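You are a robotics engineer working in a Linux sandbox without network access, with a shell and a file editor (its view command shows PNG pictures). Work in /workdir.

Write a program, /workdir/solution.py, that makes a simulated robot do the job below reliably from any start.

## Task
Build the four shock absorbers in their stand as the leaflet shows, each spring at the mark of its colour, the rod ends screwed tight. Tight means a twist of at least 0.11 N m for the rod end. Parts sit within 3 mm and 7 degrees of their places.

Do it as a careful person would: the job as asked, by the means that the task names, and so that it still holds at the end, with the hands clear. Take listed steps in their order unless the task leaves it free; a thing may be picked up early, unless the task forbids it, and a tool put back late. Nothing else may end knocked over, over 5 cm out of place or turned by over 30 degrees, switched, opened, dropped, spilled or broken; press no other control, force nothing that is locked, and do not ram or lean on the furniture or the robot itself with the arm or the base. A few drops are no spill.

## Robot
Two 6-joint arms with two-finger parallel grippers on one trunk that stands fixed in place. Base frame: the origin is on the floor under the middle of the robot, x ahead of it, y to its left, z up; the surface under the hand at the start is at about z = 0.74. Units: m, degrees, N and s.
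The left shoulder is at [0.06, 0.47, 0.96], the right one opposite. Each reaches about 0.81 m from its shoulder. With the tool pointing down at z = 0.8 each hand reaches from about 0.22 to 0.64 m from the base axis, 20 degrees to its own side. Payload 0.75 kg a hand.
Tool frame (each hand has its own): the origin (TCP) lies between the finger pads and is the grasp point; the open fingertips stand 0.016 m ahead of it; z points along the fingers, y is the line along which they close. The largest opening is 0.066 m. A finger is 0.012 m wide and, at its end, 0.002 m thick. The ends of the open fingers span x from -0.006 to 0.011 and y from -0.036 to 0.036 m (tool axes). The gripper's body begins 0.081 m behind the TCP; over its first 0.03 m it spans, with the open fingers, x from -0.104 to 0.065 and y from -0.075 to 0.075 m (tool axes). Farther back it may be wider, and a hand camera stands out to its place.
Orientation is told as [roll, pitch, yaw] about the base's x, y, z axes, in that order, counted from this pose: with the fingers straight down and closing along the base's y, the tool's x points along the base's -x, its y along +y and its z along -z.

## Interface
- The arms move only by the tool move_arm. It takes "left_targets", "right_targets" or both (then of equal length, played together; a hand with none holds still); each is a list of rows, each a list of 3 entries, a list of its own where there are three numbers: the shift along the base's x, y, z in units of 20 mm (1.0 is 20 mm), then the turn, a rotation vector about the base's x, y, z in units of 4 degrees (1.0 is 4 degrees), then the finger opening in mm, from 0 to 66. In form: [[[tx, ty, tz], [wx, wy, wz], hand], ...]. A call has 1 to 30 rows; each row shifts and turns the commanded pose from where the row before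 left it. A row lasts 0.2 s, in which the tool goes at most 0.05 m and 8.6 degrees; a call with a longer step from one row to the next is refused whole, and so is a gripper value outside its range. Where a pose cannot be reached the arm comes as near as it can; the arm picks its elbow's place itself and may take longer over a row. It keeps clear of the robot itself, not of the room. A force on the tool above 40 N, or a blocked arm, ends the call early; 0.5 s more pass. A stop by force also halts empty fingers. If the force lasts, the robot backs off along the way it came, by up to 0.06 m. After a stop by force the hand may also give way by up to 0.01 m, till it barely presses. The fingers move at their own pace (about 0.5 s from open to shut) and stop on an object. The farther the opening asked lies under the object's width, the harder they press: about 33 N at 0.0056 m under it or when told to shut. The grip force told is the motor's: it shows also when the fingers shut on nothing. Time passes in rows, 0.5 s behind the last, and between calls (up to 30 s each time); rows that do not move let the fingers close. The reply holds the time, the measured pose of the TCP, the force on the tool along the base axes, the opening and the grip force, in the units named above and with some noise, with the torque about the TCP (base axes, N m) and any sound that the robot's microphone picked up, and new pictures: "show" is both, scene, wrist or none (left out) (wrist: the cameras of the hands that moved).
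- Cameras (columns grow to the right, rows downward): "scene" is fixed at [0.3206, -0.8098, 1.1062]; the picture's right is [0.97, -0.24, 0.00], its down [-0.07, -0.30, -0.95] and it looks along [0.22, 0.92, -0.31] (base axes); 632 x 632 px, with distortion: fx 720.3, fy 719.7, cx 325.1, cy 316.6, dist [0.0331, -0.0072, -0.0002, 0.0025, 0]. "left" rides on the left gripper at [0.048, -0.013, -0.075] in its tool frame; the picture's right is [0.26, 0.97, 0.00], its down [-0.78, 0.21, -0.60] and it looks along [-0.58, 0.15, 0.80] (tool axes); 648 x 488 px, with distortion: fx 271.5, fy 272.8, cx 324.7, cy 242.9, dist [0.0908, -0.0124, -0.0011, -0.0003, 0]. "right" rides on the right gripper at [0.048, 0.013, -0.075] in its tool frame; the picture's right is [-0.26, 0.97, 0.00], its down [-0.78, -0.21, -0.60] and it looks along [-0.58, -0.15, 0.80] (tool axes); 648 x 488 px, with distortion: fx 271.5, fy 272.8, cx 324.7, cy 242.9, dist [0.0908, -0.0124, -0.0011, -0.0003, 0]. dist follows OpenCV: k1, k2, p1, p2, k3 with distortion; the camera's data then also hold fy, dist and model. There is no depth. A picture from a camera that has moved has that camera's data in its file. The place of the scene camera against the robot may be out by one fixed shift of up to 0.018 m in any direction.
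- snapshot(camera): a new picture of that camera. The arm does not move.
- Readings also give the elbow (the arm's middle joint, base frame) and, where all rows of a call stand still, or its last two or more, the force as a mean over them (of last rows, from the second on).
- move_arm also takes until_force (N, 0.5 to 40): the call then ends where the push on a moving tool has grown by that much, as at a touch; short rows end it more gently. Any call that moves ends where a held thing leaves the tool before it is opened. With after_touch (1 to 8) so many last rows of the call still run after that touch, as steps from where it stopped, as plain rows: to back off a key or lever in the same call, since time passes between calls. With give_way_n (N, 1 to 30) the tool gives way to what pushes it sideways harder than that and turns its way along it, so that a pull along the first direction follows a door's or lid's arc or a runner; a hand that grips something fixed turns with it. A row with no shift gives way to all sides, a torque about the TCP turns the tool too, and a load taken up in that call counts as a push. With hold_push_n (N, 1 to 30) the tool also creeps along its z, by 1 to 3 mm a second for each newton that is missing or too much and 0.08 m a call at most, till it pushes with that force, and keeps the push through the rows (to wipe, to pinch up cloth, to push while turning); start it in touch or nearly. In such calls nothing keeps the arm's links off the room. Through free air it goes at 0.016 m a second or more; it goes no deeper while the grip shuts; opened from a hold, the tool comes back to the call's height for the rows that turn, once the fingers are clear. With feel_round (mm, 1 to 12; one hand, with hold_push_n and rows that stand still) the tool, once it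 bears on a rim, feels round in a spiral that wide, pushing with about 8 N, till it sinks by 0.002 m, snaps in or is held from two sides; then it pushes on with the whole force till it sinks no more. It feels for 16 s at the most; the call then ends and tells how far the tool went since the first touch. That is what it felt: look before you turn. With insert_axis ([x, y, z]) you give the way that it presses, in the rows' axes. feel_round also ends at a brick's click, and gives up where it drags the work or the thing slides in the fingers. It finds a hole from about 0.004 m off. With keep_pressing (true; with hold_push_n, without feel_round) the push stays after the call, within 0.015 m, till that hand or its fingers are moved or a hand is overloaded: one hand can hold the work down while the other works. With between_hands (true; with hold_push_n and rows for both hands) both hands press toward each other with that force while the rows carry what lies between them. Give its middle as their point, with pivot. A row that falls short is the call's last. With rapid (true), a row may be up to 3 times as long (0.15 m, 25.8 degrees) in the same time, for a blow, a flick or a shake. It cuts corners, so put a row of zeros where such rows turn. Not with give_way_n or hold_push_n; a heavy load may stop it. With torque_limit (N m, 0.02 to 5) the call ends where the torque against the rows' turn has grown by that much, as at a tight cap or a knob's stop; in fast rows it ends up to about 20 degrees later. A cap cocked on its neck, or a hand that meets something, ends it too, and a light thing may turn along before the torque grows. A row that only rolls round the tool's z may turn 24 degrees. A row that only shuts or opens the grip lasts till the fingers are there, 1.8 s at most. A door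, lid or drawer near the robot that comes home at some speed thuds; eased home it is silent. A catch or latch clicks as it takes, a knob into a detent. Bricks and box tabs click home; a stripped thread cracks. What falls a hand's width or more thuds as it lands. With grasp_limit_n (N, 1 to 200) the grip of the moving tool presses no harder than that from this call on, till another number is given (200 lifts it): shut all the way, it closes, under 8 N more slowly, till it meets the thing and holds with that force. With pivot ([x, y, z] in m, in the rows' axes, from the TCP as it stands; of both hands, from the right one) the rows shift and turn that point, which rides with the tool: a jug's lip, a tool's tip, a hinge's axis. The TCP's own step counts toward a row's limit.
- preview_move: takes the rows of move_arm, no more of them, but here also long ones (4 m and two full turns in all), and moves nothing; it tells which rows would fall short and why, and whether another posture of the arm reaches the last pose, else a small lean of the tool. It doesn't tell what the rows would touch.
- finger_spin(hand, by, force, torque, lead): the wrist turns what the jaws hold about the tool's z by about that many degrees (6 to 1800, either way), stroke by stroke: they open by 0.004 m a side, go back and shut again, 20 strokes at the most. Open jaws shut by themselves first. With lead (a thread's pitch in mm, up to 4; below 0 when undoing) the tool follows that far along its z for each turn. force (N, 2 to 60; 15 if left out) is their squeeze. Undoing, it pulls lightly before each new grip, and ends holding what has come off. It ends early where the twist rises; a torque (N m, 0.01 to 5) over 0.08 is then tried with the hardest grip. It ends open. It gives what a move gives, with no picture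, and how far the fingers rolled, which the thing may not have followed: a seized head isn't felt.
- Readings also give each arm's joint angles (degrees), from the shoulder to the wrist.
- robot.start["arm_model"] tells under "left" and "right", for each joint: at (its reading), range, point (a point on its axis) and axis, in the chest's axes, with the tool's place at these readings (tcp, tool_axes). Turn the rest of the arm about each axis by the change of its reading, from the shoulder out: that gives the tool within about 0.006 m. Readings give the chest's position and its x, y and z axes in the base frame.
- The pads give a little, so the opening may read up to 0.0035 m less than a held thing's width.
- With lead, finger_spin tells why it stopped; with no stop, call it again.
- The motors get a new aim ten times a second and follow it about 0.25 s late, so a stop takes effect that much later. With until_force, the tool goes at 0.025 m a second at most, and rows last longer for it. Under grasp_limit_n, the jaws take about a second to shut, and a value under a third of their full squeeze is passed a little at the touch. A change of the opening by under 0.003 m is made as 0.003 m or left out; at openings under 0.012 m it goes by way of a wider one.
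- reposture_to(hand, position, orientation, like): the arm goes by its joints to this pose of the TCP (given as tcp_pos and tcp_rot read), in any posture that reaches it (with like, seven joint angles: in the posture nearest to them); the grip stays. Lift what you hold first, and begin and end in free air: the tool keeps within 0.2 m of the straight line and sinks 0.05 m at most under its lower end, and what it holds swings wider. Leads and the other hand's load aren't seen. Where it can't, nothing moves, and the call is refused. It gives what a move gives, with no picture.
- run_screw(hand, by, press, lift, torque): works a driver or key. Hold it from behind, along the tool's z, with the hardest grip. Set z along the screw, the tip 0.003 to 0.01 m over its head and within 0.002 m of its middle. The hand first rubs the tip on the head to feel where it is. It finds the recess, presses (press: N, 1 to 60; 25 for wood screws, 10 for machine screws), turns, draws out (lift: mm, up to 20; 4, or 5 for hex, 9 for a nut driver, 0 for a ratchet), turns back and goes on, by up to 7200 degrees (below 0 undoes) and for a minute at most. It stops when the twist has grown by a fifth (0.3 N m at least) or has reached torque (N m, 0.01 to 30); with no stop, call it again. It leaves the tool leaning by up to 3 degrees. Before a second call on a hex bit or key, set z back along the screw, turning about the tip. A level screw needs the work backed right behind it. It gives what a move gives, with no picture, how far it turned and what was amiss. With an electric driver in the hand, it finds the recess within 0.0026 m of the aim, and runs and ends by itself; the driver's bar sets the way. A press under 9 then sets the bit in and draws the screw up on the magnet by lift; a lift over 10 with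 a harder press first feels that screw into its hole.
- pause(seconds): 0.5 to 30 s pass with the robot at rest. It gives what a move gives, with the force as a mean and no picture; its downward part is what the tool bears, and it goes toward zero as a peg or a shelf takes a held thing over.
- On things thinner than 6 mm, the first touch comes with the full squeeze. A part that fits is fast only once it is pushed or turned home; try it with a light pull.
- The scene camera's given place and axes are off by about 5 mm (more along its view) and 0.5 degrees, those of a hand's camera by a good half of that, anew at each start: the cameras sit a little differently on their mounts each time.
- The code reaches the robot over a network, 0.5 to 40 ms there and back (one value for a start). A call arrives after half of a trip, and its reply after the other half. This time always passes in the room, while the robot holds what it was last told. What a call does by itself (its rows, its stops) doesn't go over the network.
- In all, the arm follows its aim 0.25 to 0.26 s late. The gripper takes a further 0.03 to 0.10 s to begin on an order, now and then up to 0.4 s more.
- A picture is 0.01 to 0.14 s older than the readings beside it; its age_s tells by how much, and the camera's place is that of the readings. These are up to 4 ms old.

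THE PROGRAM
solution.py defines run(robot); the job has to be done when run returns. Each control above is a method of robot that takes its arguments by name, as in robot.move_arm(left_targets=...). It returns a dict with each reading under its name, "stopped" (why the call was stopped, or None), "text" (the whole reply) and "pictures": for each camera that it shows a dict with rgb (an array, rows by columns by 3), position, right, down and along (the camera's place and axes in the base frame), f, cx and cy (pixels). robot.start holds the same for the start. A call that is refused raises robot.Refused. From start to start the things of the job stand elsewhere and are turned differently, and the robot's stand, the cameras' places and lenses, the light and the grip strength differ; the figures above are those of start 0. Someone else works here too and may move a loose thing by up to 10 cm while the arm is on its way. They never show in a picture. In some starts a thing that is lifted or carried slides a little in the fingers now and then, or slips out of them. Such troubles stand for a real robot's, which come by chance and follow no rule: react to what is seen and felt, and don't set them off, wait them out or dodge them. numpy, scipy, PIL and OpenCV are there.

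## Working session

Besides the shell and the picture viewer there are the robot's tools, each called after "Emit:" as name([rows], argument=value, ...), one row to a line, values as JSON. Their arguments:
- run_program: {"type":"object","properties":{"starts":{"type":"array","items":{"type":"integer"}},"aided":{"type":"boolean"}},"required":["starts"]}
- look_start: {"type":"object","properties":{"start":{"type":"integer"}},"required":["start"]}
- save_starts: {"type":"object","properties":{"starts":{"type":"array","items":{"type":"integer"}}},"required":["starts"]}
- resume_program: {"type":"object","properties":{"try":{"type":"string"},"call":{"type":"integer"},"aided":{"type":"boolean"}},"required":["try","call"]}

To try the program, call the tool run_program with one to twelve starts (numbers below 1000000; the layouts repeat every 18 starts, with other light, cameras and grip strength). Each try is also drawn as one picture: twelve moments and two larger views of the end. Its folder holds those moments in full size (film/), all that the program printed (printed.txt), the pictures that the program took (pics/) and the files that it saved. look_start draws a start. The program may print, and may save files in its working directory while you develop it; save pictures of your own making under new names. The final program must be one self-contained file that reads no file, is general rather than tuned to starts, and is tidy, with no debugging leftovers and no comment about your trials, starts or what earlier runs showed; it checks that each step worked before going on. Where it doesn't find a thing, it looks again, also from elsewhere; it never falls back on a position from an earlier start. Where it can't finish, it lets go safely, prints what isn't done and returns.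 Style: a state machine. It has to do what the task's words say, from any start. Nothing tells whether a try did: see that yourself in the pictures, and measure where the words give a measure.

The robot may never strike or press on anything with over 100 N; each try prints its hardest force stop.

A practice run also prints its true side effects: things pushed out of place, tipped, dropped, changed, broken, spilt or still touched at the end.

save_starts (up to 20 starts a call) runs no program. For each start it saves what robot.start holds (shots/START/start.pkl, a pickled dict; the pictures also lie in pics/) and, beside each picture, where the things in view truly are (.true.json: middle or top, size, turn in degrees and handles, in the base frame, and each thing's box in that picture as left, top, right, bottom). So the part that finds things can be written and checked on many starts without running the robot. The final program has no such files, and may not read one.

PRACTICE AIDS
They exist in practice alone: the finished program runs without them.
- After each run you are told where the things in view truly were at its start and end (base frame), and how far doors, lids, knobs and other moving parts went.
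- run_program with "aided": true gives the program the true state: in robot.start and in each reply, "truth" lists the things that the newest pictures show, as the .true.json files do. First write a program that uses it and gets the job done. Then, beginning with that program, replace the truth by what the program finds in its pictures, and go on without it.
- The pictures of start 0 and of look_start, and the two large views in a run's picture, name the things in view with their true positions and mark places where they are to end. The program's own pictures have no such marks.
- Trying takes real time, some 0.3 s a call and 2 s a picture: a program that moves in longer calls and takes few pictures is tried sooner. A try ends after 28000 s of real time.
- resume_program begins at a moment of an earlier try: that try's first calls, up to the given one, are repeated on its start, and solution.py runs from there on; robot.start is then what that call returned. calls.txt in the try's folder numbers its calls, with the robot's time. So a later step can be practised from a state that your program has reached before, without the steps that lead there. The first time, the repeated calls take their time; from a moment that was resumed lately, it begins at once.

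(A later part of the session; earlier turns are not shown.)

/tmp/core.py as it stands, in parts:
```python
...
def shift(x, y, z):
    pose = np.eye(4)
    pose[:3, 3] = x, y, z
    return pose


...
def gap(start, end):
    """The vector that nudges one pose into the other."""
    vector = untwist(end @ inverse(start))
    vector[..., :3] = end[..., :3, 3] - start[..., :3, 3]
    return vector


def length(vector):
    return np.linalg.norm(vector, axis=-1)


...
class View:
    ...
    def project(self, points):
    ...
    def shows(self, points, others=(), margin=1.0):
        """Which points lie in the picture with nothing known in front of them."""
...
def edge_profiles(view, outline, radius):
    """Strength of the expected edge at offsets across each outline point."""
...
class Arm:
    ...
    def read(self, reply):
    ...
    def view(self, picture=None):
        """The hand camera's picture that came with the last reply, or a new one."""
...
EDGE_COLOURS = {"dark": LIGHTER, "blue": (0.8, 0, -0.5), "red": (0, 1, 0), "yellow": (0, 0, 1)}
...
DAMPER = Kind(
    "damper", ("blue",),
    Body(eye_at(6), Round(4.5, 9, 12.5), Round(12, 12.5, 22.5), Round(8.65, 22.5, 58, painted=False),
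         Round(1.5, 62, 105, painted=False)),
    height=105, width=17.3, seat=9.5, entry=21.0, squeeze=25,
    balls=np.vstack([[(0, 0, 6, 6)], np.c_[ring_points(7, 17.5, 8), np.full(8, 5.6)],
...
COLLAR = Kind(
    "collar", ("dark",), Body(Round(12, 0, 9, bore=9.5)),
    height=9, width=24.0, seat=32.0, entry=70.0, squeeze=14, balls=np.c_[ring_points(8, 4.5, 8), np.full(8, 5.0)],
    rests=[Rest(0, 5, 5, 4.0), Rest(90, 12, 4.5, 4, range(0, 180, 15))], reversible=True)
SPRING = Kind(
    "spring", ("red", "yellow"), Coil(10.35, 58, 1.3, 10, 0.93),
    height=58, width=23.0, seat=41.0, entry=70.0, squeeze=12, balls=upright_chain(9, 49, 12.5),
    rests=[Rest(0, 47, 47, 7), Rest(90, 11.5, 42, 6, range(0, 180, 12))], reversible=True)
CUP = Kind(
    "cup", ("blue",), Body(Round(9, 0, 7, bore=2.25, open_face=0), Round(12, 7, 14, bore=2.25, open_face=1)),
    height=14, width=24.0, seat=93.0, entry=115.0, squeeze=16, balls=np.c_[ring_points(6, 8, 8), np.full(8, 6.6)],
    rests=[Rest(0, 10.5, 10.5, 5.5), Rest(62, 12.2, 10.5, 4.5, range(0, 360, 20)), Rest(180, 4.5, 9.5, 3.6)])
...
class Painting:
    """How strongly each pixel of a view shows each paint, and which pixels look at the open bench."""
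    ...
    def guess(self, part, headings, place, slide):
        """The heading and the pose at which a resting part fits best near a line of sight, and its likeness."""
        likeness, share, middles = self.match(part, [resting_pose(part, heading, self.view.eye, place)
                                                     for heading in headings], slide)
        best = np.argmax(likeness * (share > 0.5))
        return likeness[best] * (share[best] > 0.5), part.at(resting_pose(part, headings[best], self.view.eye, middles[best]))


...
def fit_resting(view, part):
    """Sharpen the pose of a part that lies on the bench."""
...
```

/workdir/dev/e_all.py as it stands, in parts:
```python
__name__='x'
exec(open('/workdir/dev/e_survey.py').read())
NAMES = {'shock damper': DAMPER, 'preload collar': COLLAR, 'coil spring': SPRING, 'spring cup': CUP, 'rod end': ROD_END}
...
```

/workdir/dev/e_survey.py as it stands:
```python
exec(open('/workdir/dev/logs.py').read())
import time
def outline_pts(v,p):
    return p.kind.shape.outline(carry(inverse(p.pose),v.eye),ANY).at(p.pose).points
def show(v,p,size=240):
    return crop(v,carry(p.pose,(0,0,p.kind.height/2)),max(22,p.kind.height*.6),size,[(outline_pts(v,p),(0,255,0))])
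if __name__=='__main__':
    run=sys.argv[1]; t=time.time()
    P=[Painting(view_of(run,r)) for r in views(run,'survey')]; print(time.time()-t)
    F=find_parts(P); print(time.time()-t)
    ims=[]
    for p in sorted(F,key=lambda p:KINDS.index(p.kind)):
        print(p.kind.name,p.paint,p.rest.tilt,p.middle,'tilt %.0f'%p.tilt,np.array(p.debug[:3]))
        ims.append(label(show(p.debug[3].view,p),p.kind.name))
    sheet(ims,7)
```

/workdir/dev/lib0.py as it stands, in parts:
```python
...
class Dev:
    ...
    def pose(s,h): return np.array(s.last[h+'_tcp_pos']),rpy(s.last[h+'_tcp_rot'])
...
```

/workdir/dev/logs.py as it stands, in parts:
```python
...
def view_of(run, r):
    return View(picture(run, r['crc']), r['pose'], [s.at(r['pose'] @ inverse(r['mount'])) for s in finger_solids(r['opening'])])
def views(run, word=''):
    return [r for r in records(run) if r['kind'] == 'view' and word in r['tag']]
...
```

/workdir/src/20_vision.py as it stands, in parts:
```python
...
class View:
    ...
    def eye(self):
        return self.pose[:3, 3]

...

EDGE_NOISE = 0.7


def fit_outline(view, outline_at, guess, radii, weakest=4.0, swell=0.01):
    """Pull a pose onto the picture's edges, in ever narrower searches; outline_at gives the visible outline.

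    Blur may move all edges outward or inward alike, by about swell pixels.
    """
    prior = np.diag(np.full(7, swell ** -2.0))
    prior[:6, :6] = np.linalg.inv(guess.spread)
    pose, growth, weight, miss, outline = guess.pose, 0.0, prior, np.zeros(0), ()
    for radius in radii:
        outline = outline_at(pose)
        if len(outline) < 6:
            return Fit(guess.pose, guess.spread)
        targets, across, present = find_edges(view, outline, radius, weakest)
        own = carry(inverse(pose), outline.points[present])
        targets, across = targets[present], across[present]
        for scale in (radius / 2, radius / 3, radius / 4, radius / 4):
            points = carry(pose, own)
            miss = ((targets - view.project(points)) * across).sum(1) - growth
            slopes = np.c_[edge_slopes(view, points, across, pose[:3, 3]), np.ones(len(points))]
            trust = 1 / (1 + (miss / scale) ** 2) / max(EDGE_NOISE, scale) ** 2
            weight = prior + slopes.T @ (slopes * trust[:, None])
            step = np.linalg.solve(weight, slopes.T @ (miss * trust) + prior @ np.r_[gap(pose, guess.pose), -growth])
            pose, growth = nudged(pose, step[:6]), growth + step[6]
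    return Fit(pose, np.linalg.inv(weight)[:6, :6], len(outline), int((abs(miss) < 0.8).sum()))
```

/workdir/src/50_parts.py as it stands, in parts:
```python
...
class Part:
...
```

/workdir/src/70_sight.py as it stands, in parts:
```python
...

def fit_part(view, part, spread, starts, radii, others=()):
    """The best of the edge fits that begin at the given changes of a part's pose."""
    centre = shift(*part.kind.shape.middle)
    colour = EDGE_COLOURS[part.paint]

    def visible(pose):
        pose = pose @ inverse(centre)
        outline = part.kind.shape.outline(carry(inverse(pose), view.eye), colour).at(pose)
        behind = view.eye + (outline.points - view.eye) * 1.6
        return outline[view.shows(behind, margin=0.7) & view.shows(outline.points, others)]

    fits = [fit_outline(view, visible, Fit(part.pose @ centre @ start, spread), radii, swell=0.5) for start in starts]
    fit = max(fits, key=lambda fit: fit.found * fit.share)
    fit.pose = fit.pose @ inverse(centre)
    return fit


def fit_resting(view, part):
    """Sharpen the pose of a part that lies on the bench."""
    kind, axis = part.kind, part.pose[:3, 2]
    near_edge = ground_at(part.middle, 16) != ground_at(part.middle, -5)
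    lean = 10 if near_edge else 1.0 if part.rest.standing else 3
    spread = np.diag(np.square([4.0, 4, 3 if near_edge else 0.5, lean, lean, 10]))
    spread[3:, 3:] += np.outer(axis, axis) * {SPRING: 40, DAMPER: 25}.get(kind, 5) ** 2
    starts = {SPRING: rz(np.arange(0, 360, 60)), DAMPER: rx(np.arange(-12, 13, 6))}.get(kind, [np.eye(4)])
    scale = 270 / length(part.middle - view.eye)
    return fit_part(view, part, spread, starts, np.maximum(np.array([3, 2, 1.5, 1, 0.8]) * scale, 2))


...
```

View /tmp/a.png

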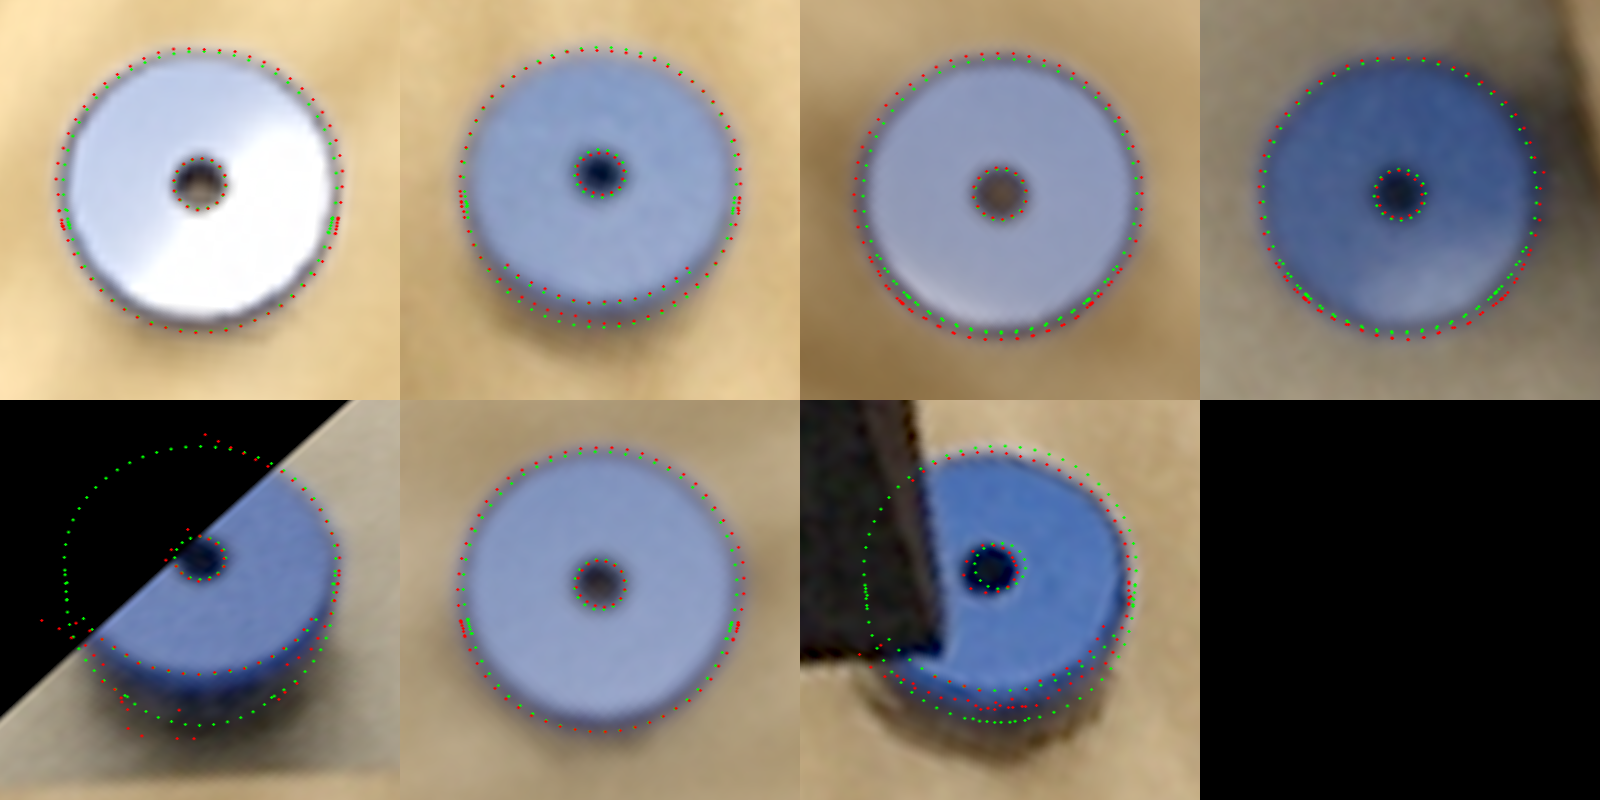

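```bash
cd /workdir; cat > /tmp/t.py <<'E'
__name__='x'
exec(open('/workdir/dev/e_survey.py').read())
run='/workdir/runs/034_start121'; c=np.array((90,-76,7.))
v=sorted([v for v in (view_of(run,r) for r in views(run,'survey')) if v.shows(c[None]).all()],key=lambda v:length(v.eye-c))[0]
P=Painting(v); l,p=P.guess(Part(CUP,'blue',None,CUP.rests[0]),[0],c,8)
_fe=find_edges
def find_edges(view,o,radius,weakest=4.0):
    t,a,ok=_fe(view,o,radius,weakest); print(radius,ok.sum(),len(ok),np.percentile(((t-view.project(o.points))*a).sum(1)[ok],[10,50,90])); 
    pixels, across, offsets, strength = edge_profiles(view, o, radius); print(strength[5])
    return t,a,ok
f=fit_resting(v,p); print(f.found)
E
python /tmp/t.py
```

```text
3.3252808501213846 100 100 [0.13 0.6  1.35]
[ 3.26  3.78  4.28  3.9   2.65  0.05 -3.86 -5.5  -1.2   9.07 18.69 20.69 16.9  11.12  5.88  2.68  0.99  0.21]
2.216853900080923 100 100 [0.2  0.74 0.84]
[ 3.66  2.5  -0.19 -4.09 -5.25 -0.95 10.23 19.97 20.3  16.01 10.44  5.53  2.65]
2.0 100 100 [0.17 0.72 0.88]
[ 3.33  1.8  -1.41 -5.12 -5.13  3.26 15.33 20.79 18.96 13.93  8.16  4.17  1.93]
2.0 100 100 [0.09 0.73 1.01]
[ 3.66  2.67  0.2  -3.9  -5.82 -1.07 10.64 19.62 19.91 16.36 10.49  5.49  2.81]
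2.0 100 100 [0.08 0.72 0.97]
[ 3.57  2.41 -0.39 -4.52 -5.45  0.46 12.2  19.92 19.46 15.74  9.74  5.01  2.51]
16
```

```bash
cd /workdir; grep -n "growth" src/20_vision.py; sed -i 's/^    return Fit(pose, np.linalg.inv(weight)\[:6, :6\]/    print(growth, np.percentile(miss,[10,50,90]))\n&/' src/20_vision.py; python /tmp/t.py | tail -2; sed -i '/print(growth/d' src/20_vision.py
```

```text
166:    pose, growth, weight, miss, outline = guess.pose, 0.0, prior, np.zeros(0), ()
176:            miss = ((targets - view.project(points)) * across).sum(1) - growth
180:            step = np.linalg.solve(weight, slopes.T @ (miss * trust) + prior @ np.r_[gap(pose, guess.pose), -growth])
181:            pose, growth = nudged(pose, step[:6]), growth + step[6]
-0.07094068079451513 [0.25 2.03 2.23]
16
```

```bash
cd /workdir; python - <<'E'
s=open('src/20_vision.py').read()
s=s.replace('''            step = np.linalg.solve(weight, slopes.T @ (miss * trust) + prior @ np.r_[gap(pose, guess.pose), -growth])
''','''            pull = slopes.T @ (miss * trust) + prior @ np.r_[gap(pose, guess.pose), -growth]
            step = np.linalg.solve(weight + TURN_DAMPING, pull)
''').replace("EDGE_NOISE = 0.7\n","EDGE_NOISE = 0.7\nTURN_DAMPING = np.diag([0, 0, 0, 0.06, 0.06, 0.06, 0])\n")
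open('src/20_vision.py','w').write(s)
s=open('src/70_sight.py').read()
s=s.replace('''def fit_part(view, part, spread, starts, radii, others=()):
    """The best of the edge fits that begin at the given changes of a part's pose."""
    centre = shift(*part.kind.shape.middle)
    colour = EDGE_COLOURS[part.paint]
''','''def fit_part(view, part, doubt, roll, starts, radii, others=()):
    """The best of the edge fits that begin at the given changes of a part's pose.

    The doubt is that of a nudge; roll is the doubt about the part's own axis.
    """
    centre, colour = shift(*part.kind.shape.middle), EDGE_COLOURS[part.paint]
    along = np.outer(part.pose[:3, 2], part.pose[:3, 2])
    spread = np.diag(np.square(doubt, dtype=float))
    roll = 0.02 if part.kind in (COLLAR, CUP) else roll
    spread[3:, 3:] = (np.eye(3) - along) @ spread[3:, 3:] @ (np.eye(3) - along) + along * roll ** 2
''')
s=s.replace('''    kind, axis = part.kind, part.pose[:3, 2]
''','''    kind = part.kind
''').replace('''    spread = np.diag(np.square([4.0, 4, 3 if near_edge else 0.5, lean, lean, 10]))
    spread[3:, 3:] += np.outer(axis, axis) * {SPRING: 40, DAMPER: 25}.get(kind, 5) ** 2
''','''    roll = 30 if kind in (SPRING, DAMPER) else 12 if part.rest.standing else lean
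''').replace('''    return fit_part(view, part, spread, starts, np.maximum(np.array([3, 2, 1.5, 1, 0.8]) * scale, 2))''','''    return fit_part(view, part, [4, 4, 3 if near_edge else 0.5, lean, lean, 10], roll, starts,
                    np.maximum(np.array([3, 2, 1.5, 1, 0.8]) * scale, 2))''')
open('src/70_sight.py','w').write(s)
E
time python dev/e_all.py
```

```text
108 9s[4, 4, 4, 4, 4] err 2.5 max 4.2 | OFF cup [-100.   22.    7.] [ 1.3  -1.82  3.54] tilt 58/0 | LOW cup [-99.  20.  11.] [0.72 0.88 3.  ]
109 8s[4, 4, 4, 4, 4] err 1.9 max 3.3
110 8s[4, 4, 4, 4, 5] err 1.3 max 2.4 | LOW rod end [  25. -312.    3.] [0.77 0.85 3.  ]
111 8s[4, 4, 4, 4, 4] err 1.4 max 3.9
112 10s[4, 4, 5, 4, 4] err 1.9 max 5.2 | LOW damper [-41. 281.  17.] [0.79 0.88 3.  ] | LOW spring [-61. 240.  29.] [0.78 0.78 3.  ]
113 10s[4, 4, 6, 4, 4] err 1.8 max 2.7 | LOW cup [-130.  -65.    7.] [0.9 0.9 3. ] | LOW spring [-60. 270.  12.] [0.81 0.83 3.  ] | LOW spring [-146.  281.   12.] [0.71 0.73 3.  ]
114 8s[4, 4, 4, 4, 4] err 3.2 max 6.0 | OFF spring [ 103. -375.   20.] [-5.02 -3.31 -0.  ] tilt 0/0
115 9s[4, 4, 4, 4, 5] err 1.3 max 3.4 | LOW rod end [-31. 290.   6.] [0.72 0.76 2.  ]
116 9s[4, 4, 4, 4, 5] err 2.0 max 3.0 | LOW rod end [ 204. -244.   -3.] [0.7  0.76 1.  ]
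117 8s[4, 4, 4, 4, 4] err 1.8 max 3.2
118 8s[4, 4, 4, 4, 4] err 1.8 max 3.5
119 10s[4, 4, 4, 4, 5] err 1.8 max 2.6 | LOW rod end [-108.  310.    3.] [0.79 0.71 1.  ]
120 9s[4, 4, 4, 4, 4] err 1.6 max 2.5
121 9s[4, 4, 4, 4, 4] err 1.1 max 2.1
122 9s[4, 4, 3, 4, 4] err 1.6 max 3.0 | MISS spring [  45. -132.   29.] tilt 0 | LOW damper [-40. 182.  17.] [0.79 0.88 3.  ]
123 9s[4, 4, 4, 4, 5] err 1.3 max 2.7 | LOW rod end [  55. -234.   12.] [0.78 0.86 2.  ]
124 8s[4, 4, 4, 3, 5] err 1.9 max 4.0 | MISS cup [ -55. -419.   -2.] tilt 0 | LOW rod end [-27. 289.   6.] [0.75 0.75 2.  ]
125 9s[4, 4, 4, 4, 4] err 1.9 max 3.1
real	1m21.835s
user	2m37.140s
sys	0m0.847s
```

```bash
cd /workdir; ls; ls src dev; wc -l src/*.py; cat build.sh
```

```text
build.sh
dev
pics
runs
shots
solution.py
src
start0
dev:
an2.py
an3.py
an4.py
an5.py
an6.py
an7.py
cam.py
common.py
core_loader.py
crops.py
e1.py
e2.py
e3.py
e4.py
e5.py
e_all.py
e_survey.py
fingerfit.pkl
fingerfit.py
harness.py
kin.py
lag.py
lib0.py
logs.py
p1.py
p2.py
p3.py
p4.py
p5.py
p6.py
p7.py
p8.py
probe.py
rodlib.py
standfit.pkl
standfit.py

src:
10_geometry.py
20_vision.py
30_arm.py
40_stand.py
45_shapes.py
50_parts.py
60_plan.py
70_sight.py
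80_job.py
  140 src/10_geometry.py
  186 src/20_vision.py
  326 src/30_arm.py
   69 src/40_stand.py
  123 src/45_shapes.py
  144 src/50_parts.py
   94 src/60_plan.py
  219 src/70_sight.py
   49 src/80_job.py
 1350 total
#!/bin/bash
cd /workdir; cat src/[0-9]*.py > /tmp/core.py
if [ "$1" = final ]; then cp /tmp/core.py solution.py; else cat /tmp/core.py dev/harness.py "$@" > solution.py; fi
python -c "import ast;ast.parse(open('solution.py').read())"
```

```bash
cd /workdir; cat src/0*.py src/10_geometry.py src/20_vision.py 2>/dev/null
```

```text
"""Build four shock absorbers in their stand.

Lengths are in mm, angles in degrees, poses are 4 x 4 matrices. The world frame sits on the board under
the middle of the stand: z up, y along the row of slots toward the red mark.
"""
import itertools

import cv2
import numpy as np
from scipy.spatial import ConvexHull
from scipy.spatial.transform import Rotation

cv2.setNumThreads(1)
UP = np.array([0.0, 0.0, 1.0])


# ---------------------------------------------------------------- geometry

def spin(axis, degrees):
    """Turn about the x, y or z axis (0, 1, 2); takes arrays of angles too."""
    angle = np.radians(np.asarray(degrees, float))
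    pose = np.tile(np.eye(4), angle.shape + (1, 1))
    i, j = (axis + 1) % 3, (axis + 2) % 3
    pose[..., i, i] = pose[..., j, j] = np.cos(angle)
    pose[..., j, i] = np.sin(angle)
    pose[..., i, j] = -np.sin(angle)
    return pose


def rx(degrees):
    return spin(0, degrees)


def ry(degrees):
    return spin(1, degrees)


def rz(degrees):
    return spin(2, degrees)


def shift(x, y, z):
    pose = np.eye(4)
    pose[:3, 3] = x, y, z
    return pose


def raised(pose, height):
    return shift(0, 0, height) @ pose


def inverse(pose):
    return np.linalg.inv(pose)


def carry(pose, points):
    """Points of a frame, given in that frame's parent."""
    return np.asarray(points, float) @ np.swapaxes(pose[..., :3, :3], -1, -2) + (
        pose[..., None, :3, 3] if pose.ndim > 2 else pose[:3, 3])


def twist(vector):
    """Pose from a shift and a rotation vector."""
    pose = shift(*vector[:3])
    pose[:3, :3] = cv2.Rodrigues(np.radians(np.asarray(vector[3:], float)))[0]
    return pose


def untwist(pose):
    turn = Rotation.from_matrix(pose[..., :3, :3]).as_rotvec(degrees=True)
    return np.concatenate([pose[..., :3, 3], turn], -1)


def nudged(pose, vector):
    """The pose shifted, and turned about its own origin, along its parent's axes."""
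    moved = twist(np.r_[0, 0, 0, vector[3:]]) @ pose
    moved[:3, 3] = pose[:3, 3] + vector[:3]
    return moved


def gap(start, end):
    """The vector that nudges one pose into the other."""
    vector = untwist(end @ inverse(start))
    vector[..., :3] = end[..., :3, 3] - start[..., :3, 3]
    return vector


def length(vector):
    return np.linalg.norm(vector, axis=-1)


def unit(vector):
    return vector / np.maximum(length(vector), 1e-12)[..., None]


def angle_between(a, b):
    return np.degrees(np.arccos(np.clip((unit(a) * unit(b)).sum(-1), -1, 1)))


def box_corners(xs, ys, zs):
    return np.array(list(itertools.product(xs, ys, zs)), float)


def ring_points(radius, z, count):
    angle = np.arange(count) * 2 * np.pi / count
    return np.c_[radius * np.cos(angle), radius * np.sin(angle), np.full(count, float(z))]


class Solid:
    """A convex body, kept as the planes of its faces."""

    def __init__(self, corners, planes=None):
        self.corners = np.asarray(corners, float)
        self.planes = np.unique(ConvexHull(corners).equations.round(6), axis=0) if planes is None else planes

    def at(self, pose):
        return Solid(carry(pose, self.corners), self.planes @ inverse(pose))

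    def distance(self, points):
        """Distance from the nearest face's plane; negative inside."""
        return (points @ self.planes[:, :3].T + self.planes[:, 3]).max(-1)

    def hides(self, eye, points, margin):
        """Which lines of sight pass through the body grown by the margin."""
        room = margin - (self.planes[:, :3] @ eye + self.planes[:, 3])
        rate = (points - eye) @ self.planes[:, :3].T
        reach = room / np.where(abs(rate) < 1e-9, 1e-9, rate)
        enter = np.where(rate < 0, reach, 0).max(-1)
        leave = np.where(rate >= 0, reach, 1).min(-1)
        return np.maximum(enter, 0) < np.minimum(leave, 1)


def box(xs, ys, zs):
    return Solid(box_corners(xs, ys, zs))


def drum(radius, low, high, sides=16):
    return Solid(np.vstack([ring_points(radius, low, sides), ring_points(radius, high, sides)]))


# ---------------------------------------------------------------- pictures

def sample(image, pixels):
    """Interpolated values of an image at an array of (column, row) places."""
    flat = pixels.reshape(-1, 2).astype(np.float32)
    padded = np.resize(flat, (len(flat) // 1024 + 1, 1024, 2))
    values = cv2.remap(image, padded, None, cv2.INTER_LINEAR, borderMode=cv2.BORDER_REPLICATE)
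    return values.reshape((-1,) + image.shape[2:])[:len(flat)].reshape(pixels.shape[:-1] + image.shape[2:])


class View:
    """A picture, the pose of its camera, and the bodies known to be in the way."""

    def __init__(self, picture, pose, screens=()):
        self.rgb = np.asarray(picture["rgb"])[..., :3].astype(np.float32)
        self.focal = np.array([picture["f"], picture.get("fy", picture["f"])])
        self.centre = np.array([picture["cx"], picture["cy"]])
        self.lens = np.array(picture.get("dist", [0, 0, 0, 0, 0]), float)
        self.pose = pose
        self.screens = list(screens)

    @property
    def eye(self):
        return self.pose[:3, 3]

    def move_to(self, pose):
        """Correct the camera's pose; the screens ride along."""
        change = pose @ inverse(self.pose)
        self.screens = [screen.at(change) for screen in self.screens]
        self.pose = pose

    def project(self, points):
        local = (points - self.eye) @ self.pose[:3, :3]
        depth = np.maximum(local[..., 2], 1e-3)
        x, y = np.clip(local[..., 0] / depth, -2, 2), np.clip(local[..., 1] / depth, -2, 2)
        k1, k2, p1, p2, k3 = self.lens
        r2 = np.minimum(x * x + y * y, 3.0)
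        scale = 1 + r2 * (k1 + r2 * (k2 + r2 * k3))
        u = x * scale + 2 * p1 * x * y + p2 * (r2 + 2 * x * x)
        v = y * scale + 2 * p2 * x * y + p1 * (r2 + 2 * y * y)
        return np.stack([u, v], -1) * self.focal + self.centre

    def rays(self, pixels):
        matrix = np.array([[self.focal[0], 0, self.centre[0]], [0, self.focal[1], self.centre[1]], [0, 0, 1]])
        flat = cv2.undistortPointsIter(np.array(pixels, float).reshape(-1, 1, 2), matrix, self.lens, None, None,
                                       (cv2.TERM_CRITERIA_COUNT, 20, 0)).reshape(-1, 2)
        return np.c_[flat, np.ones(len(flat))] @ self.pose[:3, :3].T

    def on_level(self, pixels, z):
        rays = self.rays(pixels)
        return self.eye + rays * (z - self.eye[2]) / np.minimum(rays[:, 2:], -1e-3)

    def shows(self, points, others=(), margin=1.0):
        """Which points lie in the picture with nothing known in front of them."""
        pixels = self.project(points)
        seen = ((pixels > 3) & (pixels < np.array(self.rgb.shape[1::-1]) - 4)).all(-1)
        for solid in itertools.chain(self.screens, others):
            seen[seen] = ~solid.hides(self.eye, points[seen], margin)
        return seen


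class Outline:
    """Points on a body's edges, with the edge's direction, its outer side, and the change of colour across it.

    The colour is a weighting of red, green and blue that rises outward; all zeros stands for any change.
    """

    def __init__(self, points, along, outward, colour):
        self.points, self.along, self.outward, self.colour = (
            np.array(np.broadcast_to(np.asarray(a, float), np.shape(points))) for a in (points, along, outward, colour))

    def __getitem__(self, keep):
        return Outline(self.points[keep], self.along[keep], self.outward[keep], self.colour[keep])

    def __len__(self):
        return len(self.points)

    def at(self, pose):
        turn = pose[:3, :3].T
        return Outline(carry(pose, self.points), self.along @ turn, self.outward @ turn, self.colour)

    @staticmethod
    def join(pieces):
        return Outline(*(np.vstack([getattr(piece, field) for piece in pieces])
                         for field in ("points", "along", "outward", "colour")))

    @staticmethod
    def line(start, end, count, outward, colour):
        start, end = np.array(start, float), np.array(end, float)
        return Outline(np.linspace(start, end, count + 2)[1:-1], unit(end - start), outward, colour)

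    @staticmethod
    def rectangle(xs, ys, z, counts, colour):
        return Outline.join(
            [Outline.line((x, ys[0], z), (x, ys[1], z), counts[0], (side, 0, 0), colour) for x, side in zip(xs, (-1, 1))]
            + [Outline.line((xs[0], y, z), (xs[1], y, z), counts[1], (0, side, 0), colour) for y, side in zip(ys, (-1, 1))])

    def traced(self, view):
        """Pixels, and unit vectors along and across the edge in the picture."""
        pixels = view.project(self.points)
        along = unit(view.project(self.points + 0.1 * self.along) - pixels)
        across = along[:, ::-1] * [1, -1]
        side = ((view.project(self.points + 0.1 * self.outward) - pixels) * across).sum(1)
        return pixels, along, across * np.where(side < 0, -1, 1)[:, None]


ANY = np.zeros(3)
LIGHTER = np.full(3, 0.5)
DARKER = -LIGHTER
EDGE_STEP = 0.5


def edge_profiles(view, outline, radius):
    """Strength of the expected edge at offsets across each outline point."""
    pixels, along, across = outline.traced(view)
    offsets = np.arange(-radius - 1.5, radius + 1.51, EDGE_STEP)
    places = pixels[:, None] + across[:, None] * offsets[:, None]
    profile = sum(sample(view.rgb, places + k * along[:, None]) for k in (-1, 0, 1)) / 3
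    change = profile[:, 2:] - profile[:, :-2]
    signed = (change * outline.colour[:, None]).sum(2)
    strength = np.where(outline.colour.any(1)[:, None], signed, length(change))
    return pixels, across, offsets[1:-1], strength


def find_edges(view, outline, radius, weakest=4.0):
    """The edge nearest each outline point: where it is, the way across it, and whether there is one."""
    pixels, across, offsets, strength = edge_profiles(view, outline, radius)
    before, here, after = strength[:, :-2], strength[:, 1:-1], strength[:, 2:]
    peaks = np.where((here >= before) & (here >= after) & (here > weakest), np.sqrt(abs(here)), 0)
    rows = np.arange(len(pixels))
    best = np.argmax(peaks * np.exp(-0.5 * (offsets[1:-1] / radius) ** 2), 1)
    a, b, c = before[rows, best], here[rows, best], after[rows, best]
    offset = offsets[1:-1][best] + EDGE_STEP * np.clip((a - c) / (2 * (a - 2 * b + c) - 1e-9), -1, 1)
    return pixels + across * offset[:, None], across, peaks[rows, best] > 0


def edge_slopes(view, points, across, pivot):
    """Pixels across the edge for each mm and degree by which the body is nudged."""
    pixels = view.project(points)
    slope = np.stack([((view.project(points + 0.01 * e) - pixels) * across).sum(1) / 0.01 for e in np.eye(3)], 1)
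    return np.hstack([slope, np.radians(np.cross(points - pivot, slope))])


class Fit:
    """A pose, its covariance as a nudge, and how many outline points were looked for and found."""

    def __init__(self, pose, spread, sought=0, found=0):
        self.pose, self.sought, self.found = pose, sought, found
        self.spread = np.diag(np.square(spread)) if np.ndim(spread) == 1 else spread

    @property
    def share(self):
        return self.found / max(self.sought, 1)


EDGE_NOISE = 0.7
TURN_DAMPING = np.diag([0, 0, 0, 0.06, 0.06, 0.06, 0])


def fit_outline(view, outline_at, guess, radii, weakest=4.0, swell=0.01):
    """Pull a pose onto the picture's edges, in ever narrower searches; outline_at gives the visible outline.

    Blur may move all edges outward or inward alike, by about swell pixels.
    """
    prior = np.diag(np.full(7, swell ** -2.0))
    prior[:6, :6] = np.linalg.inv(guess.spread)
    pose, growth, weight, miss, outline = guess.pose, 0.0, prior, np.zeros(0), ()
    for radius in radii:
        outline = outline_at(pose)
        if len(outline) < 6:
            return Fit(guess.pose, guess.spread)
        targets, across, present = find_edges(view, outline, radius, weakest)
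        own = carry(inverse(pose), outline.points[present])
        targets, across = targets[present], across[present]
        for scale in (radius / 2, radius / 3, radius / 4, radius / 4):
            points = carry(pose, own)
            miss = ((targets - view.project(points)) * across).sum(1) - growth
            slopes = np.c_[edge_slopes(view, points, across, pose[:3, 3]), np.ones(len(points))]
            trust = 1 / (1 + (miss / scale) ** 2) / max(EDGE_NOISE, scale) ** 2
            weight = prior + slopes.T @ (slopes * trust[:, None])
            pull = slopes.T @ (miss * trust) + prior @ np.r_[gap(pose, guess.pose), -growth]
            step = np.linalg.solve(weight + TURN_DAMPING, pull)
            pose, growth = nudged(pose, step[:6]), growth + step[6]
    return Fit(pose, np.linalg.inv(weight)[:6, :6], len(outline), int((abs(miss) < 0.8).sum()))
```

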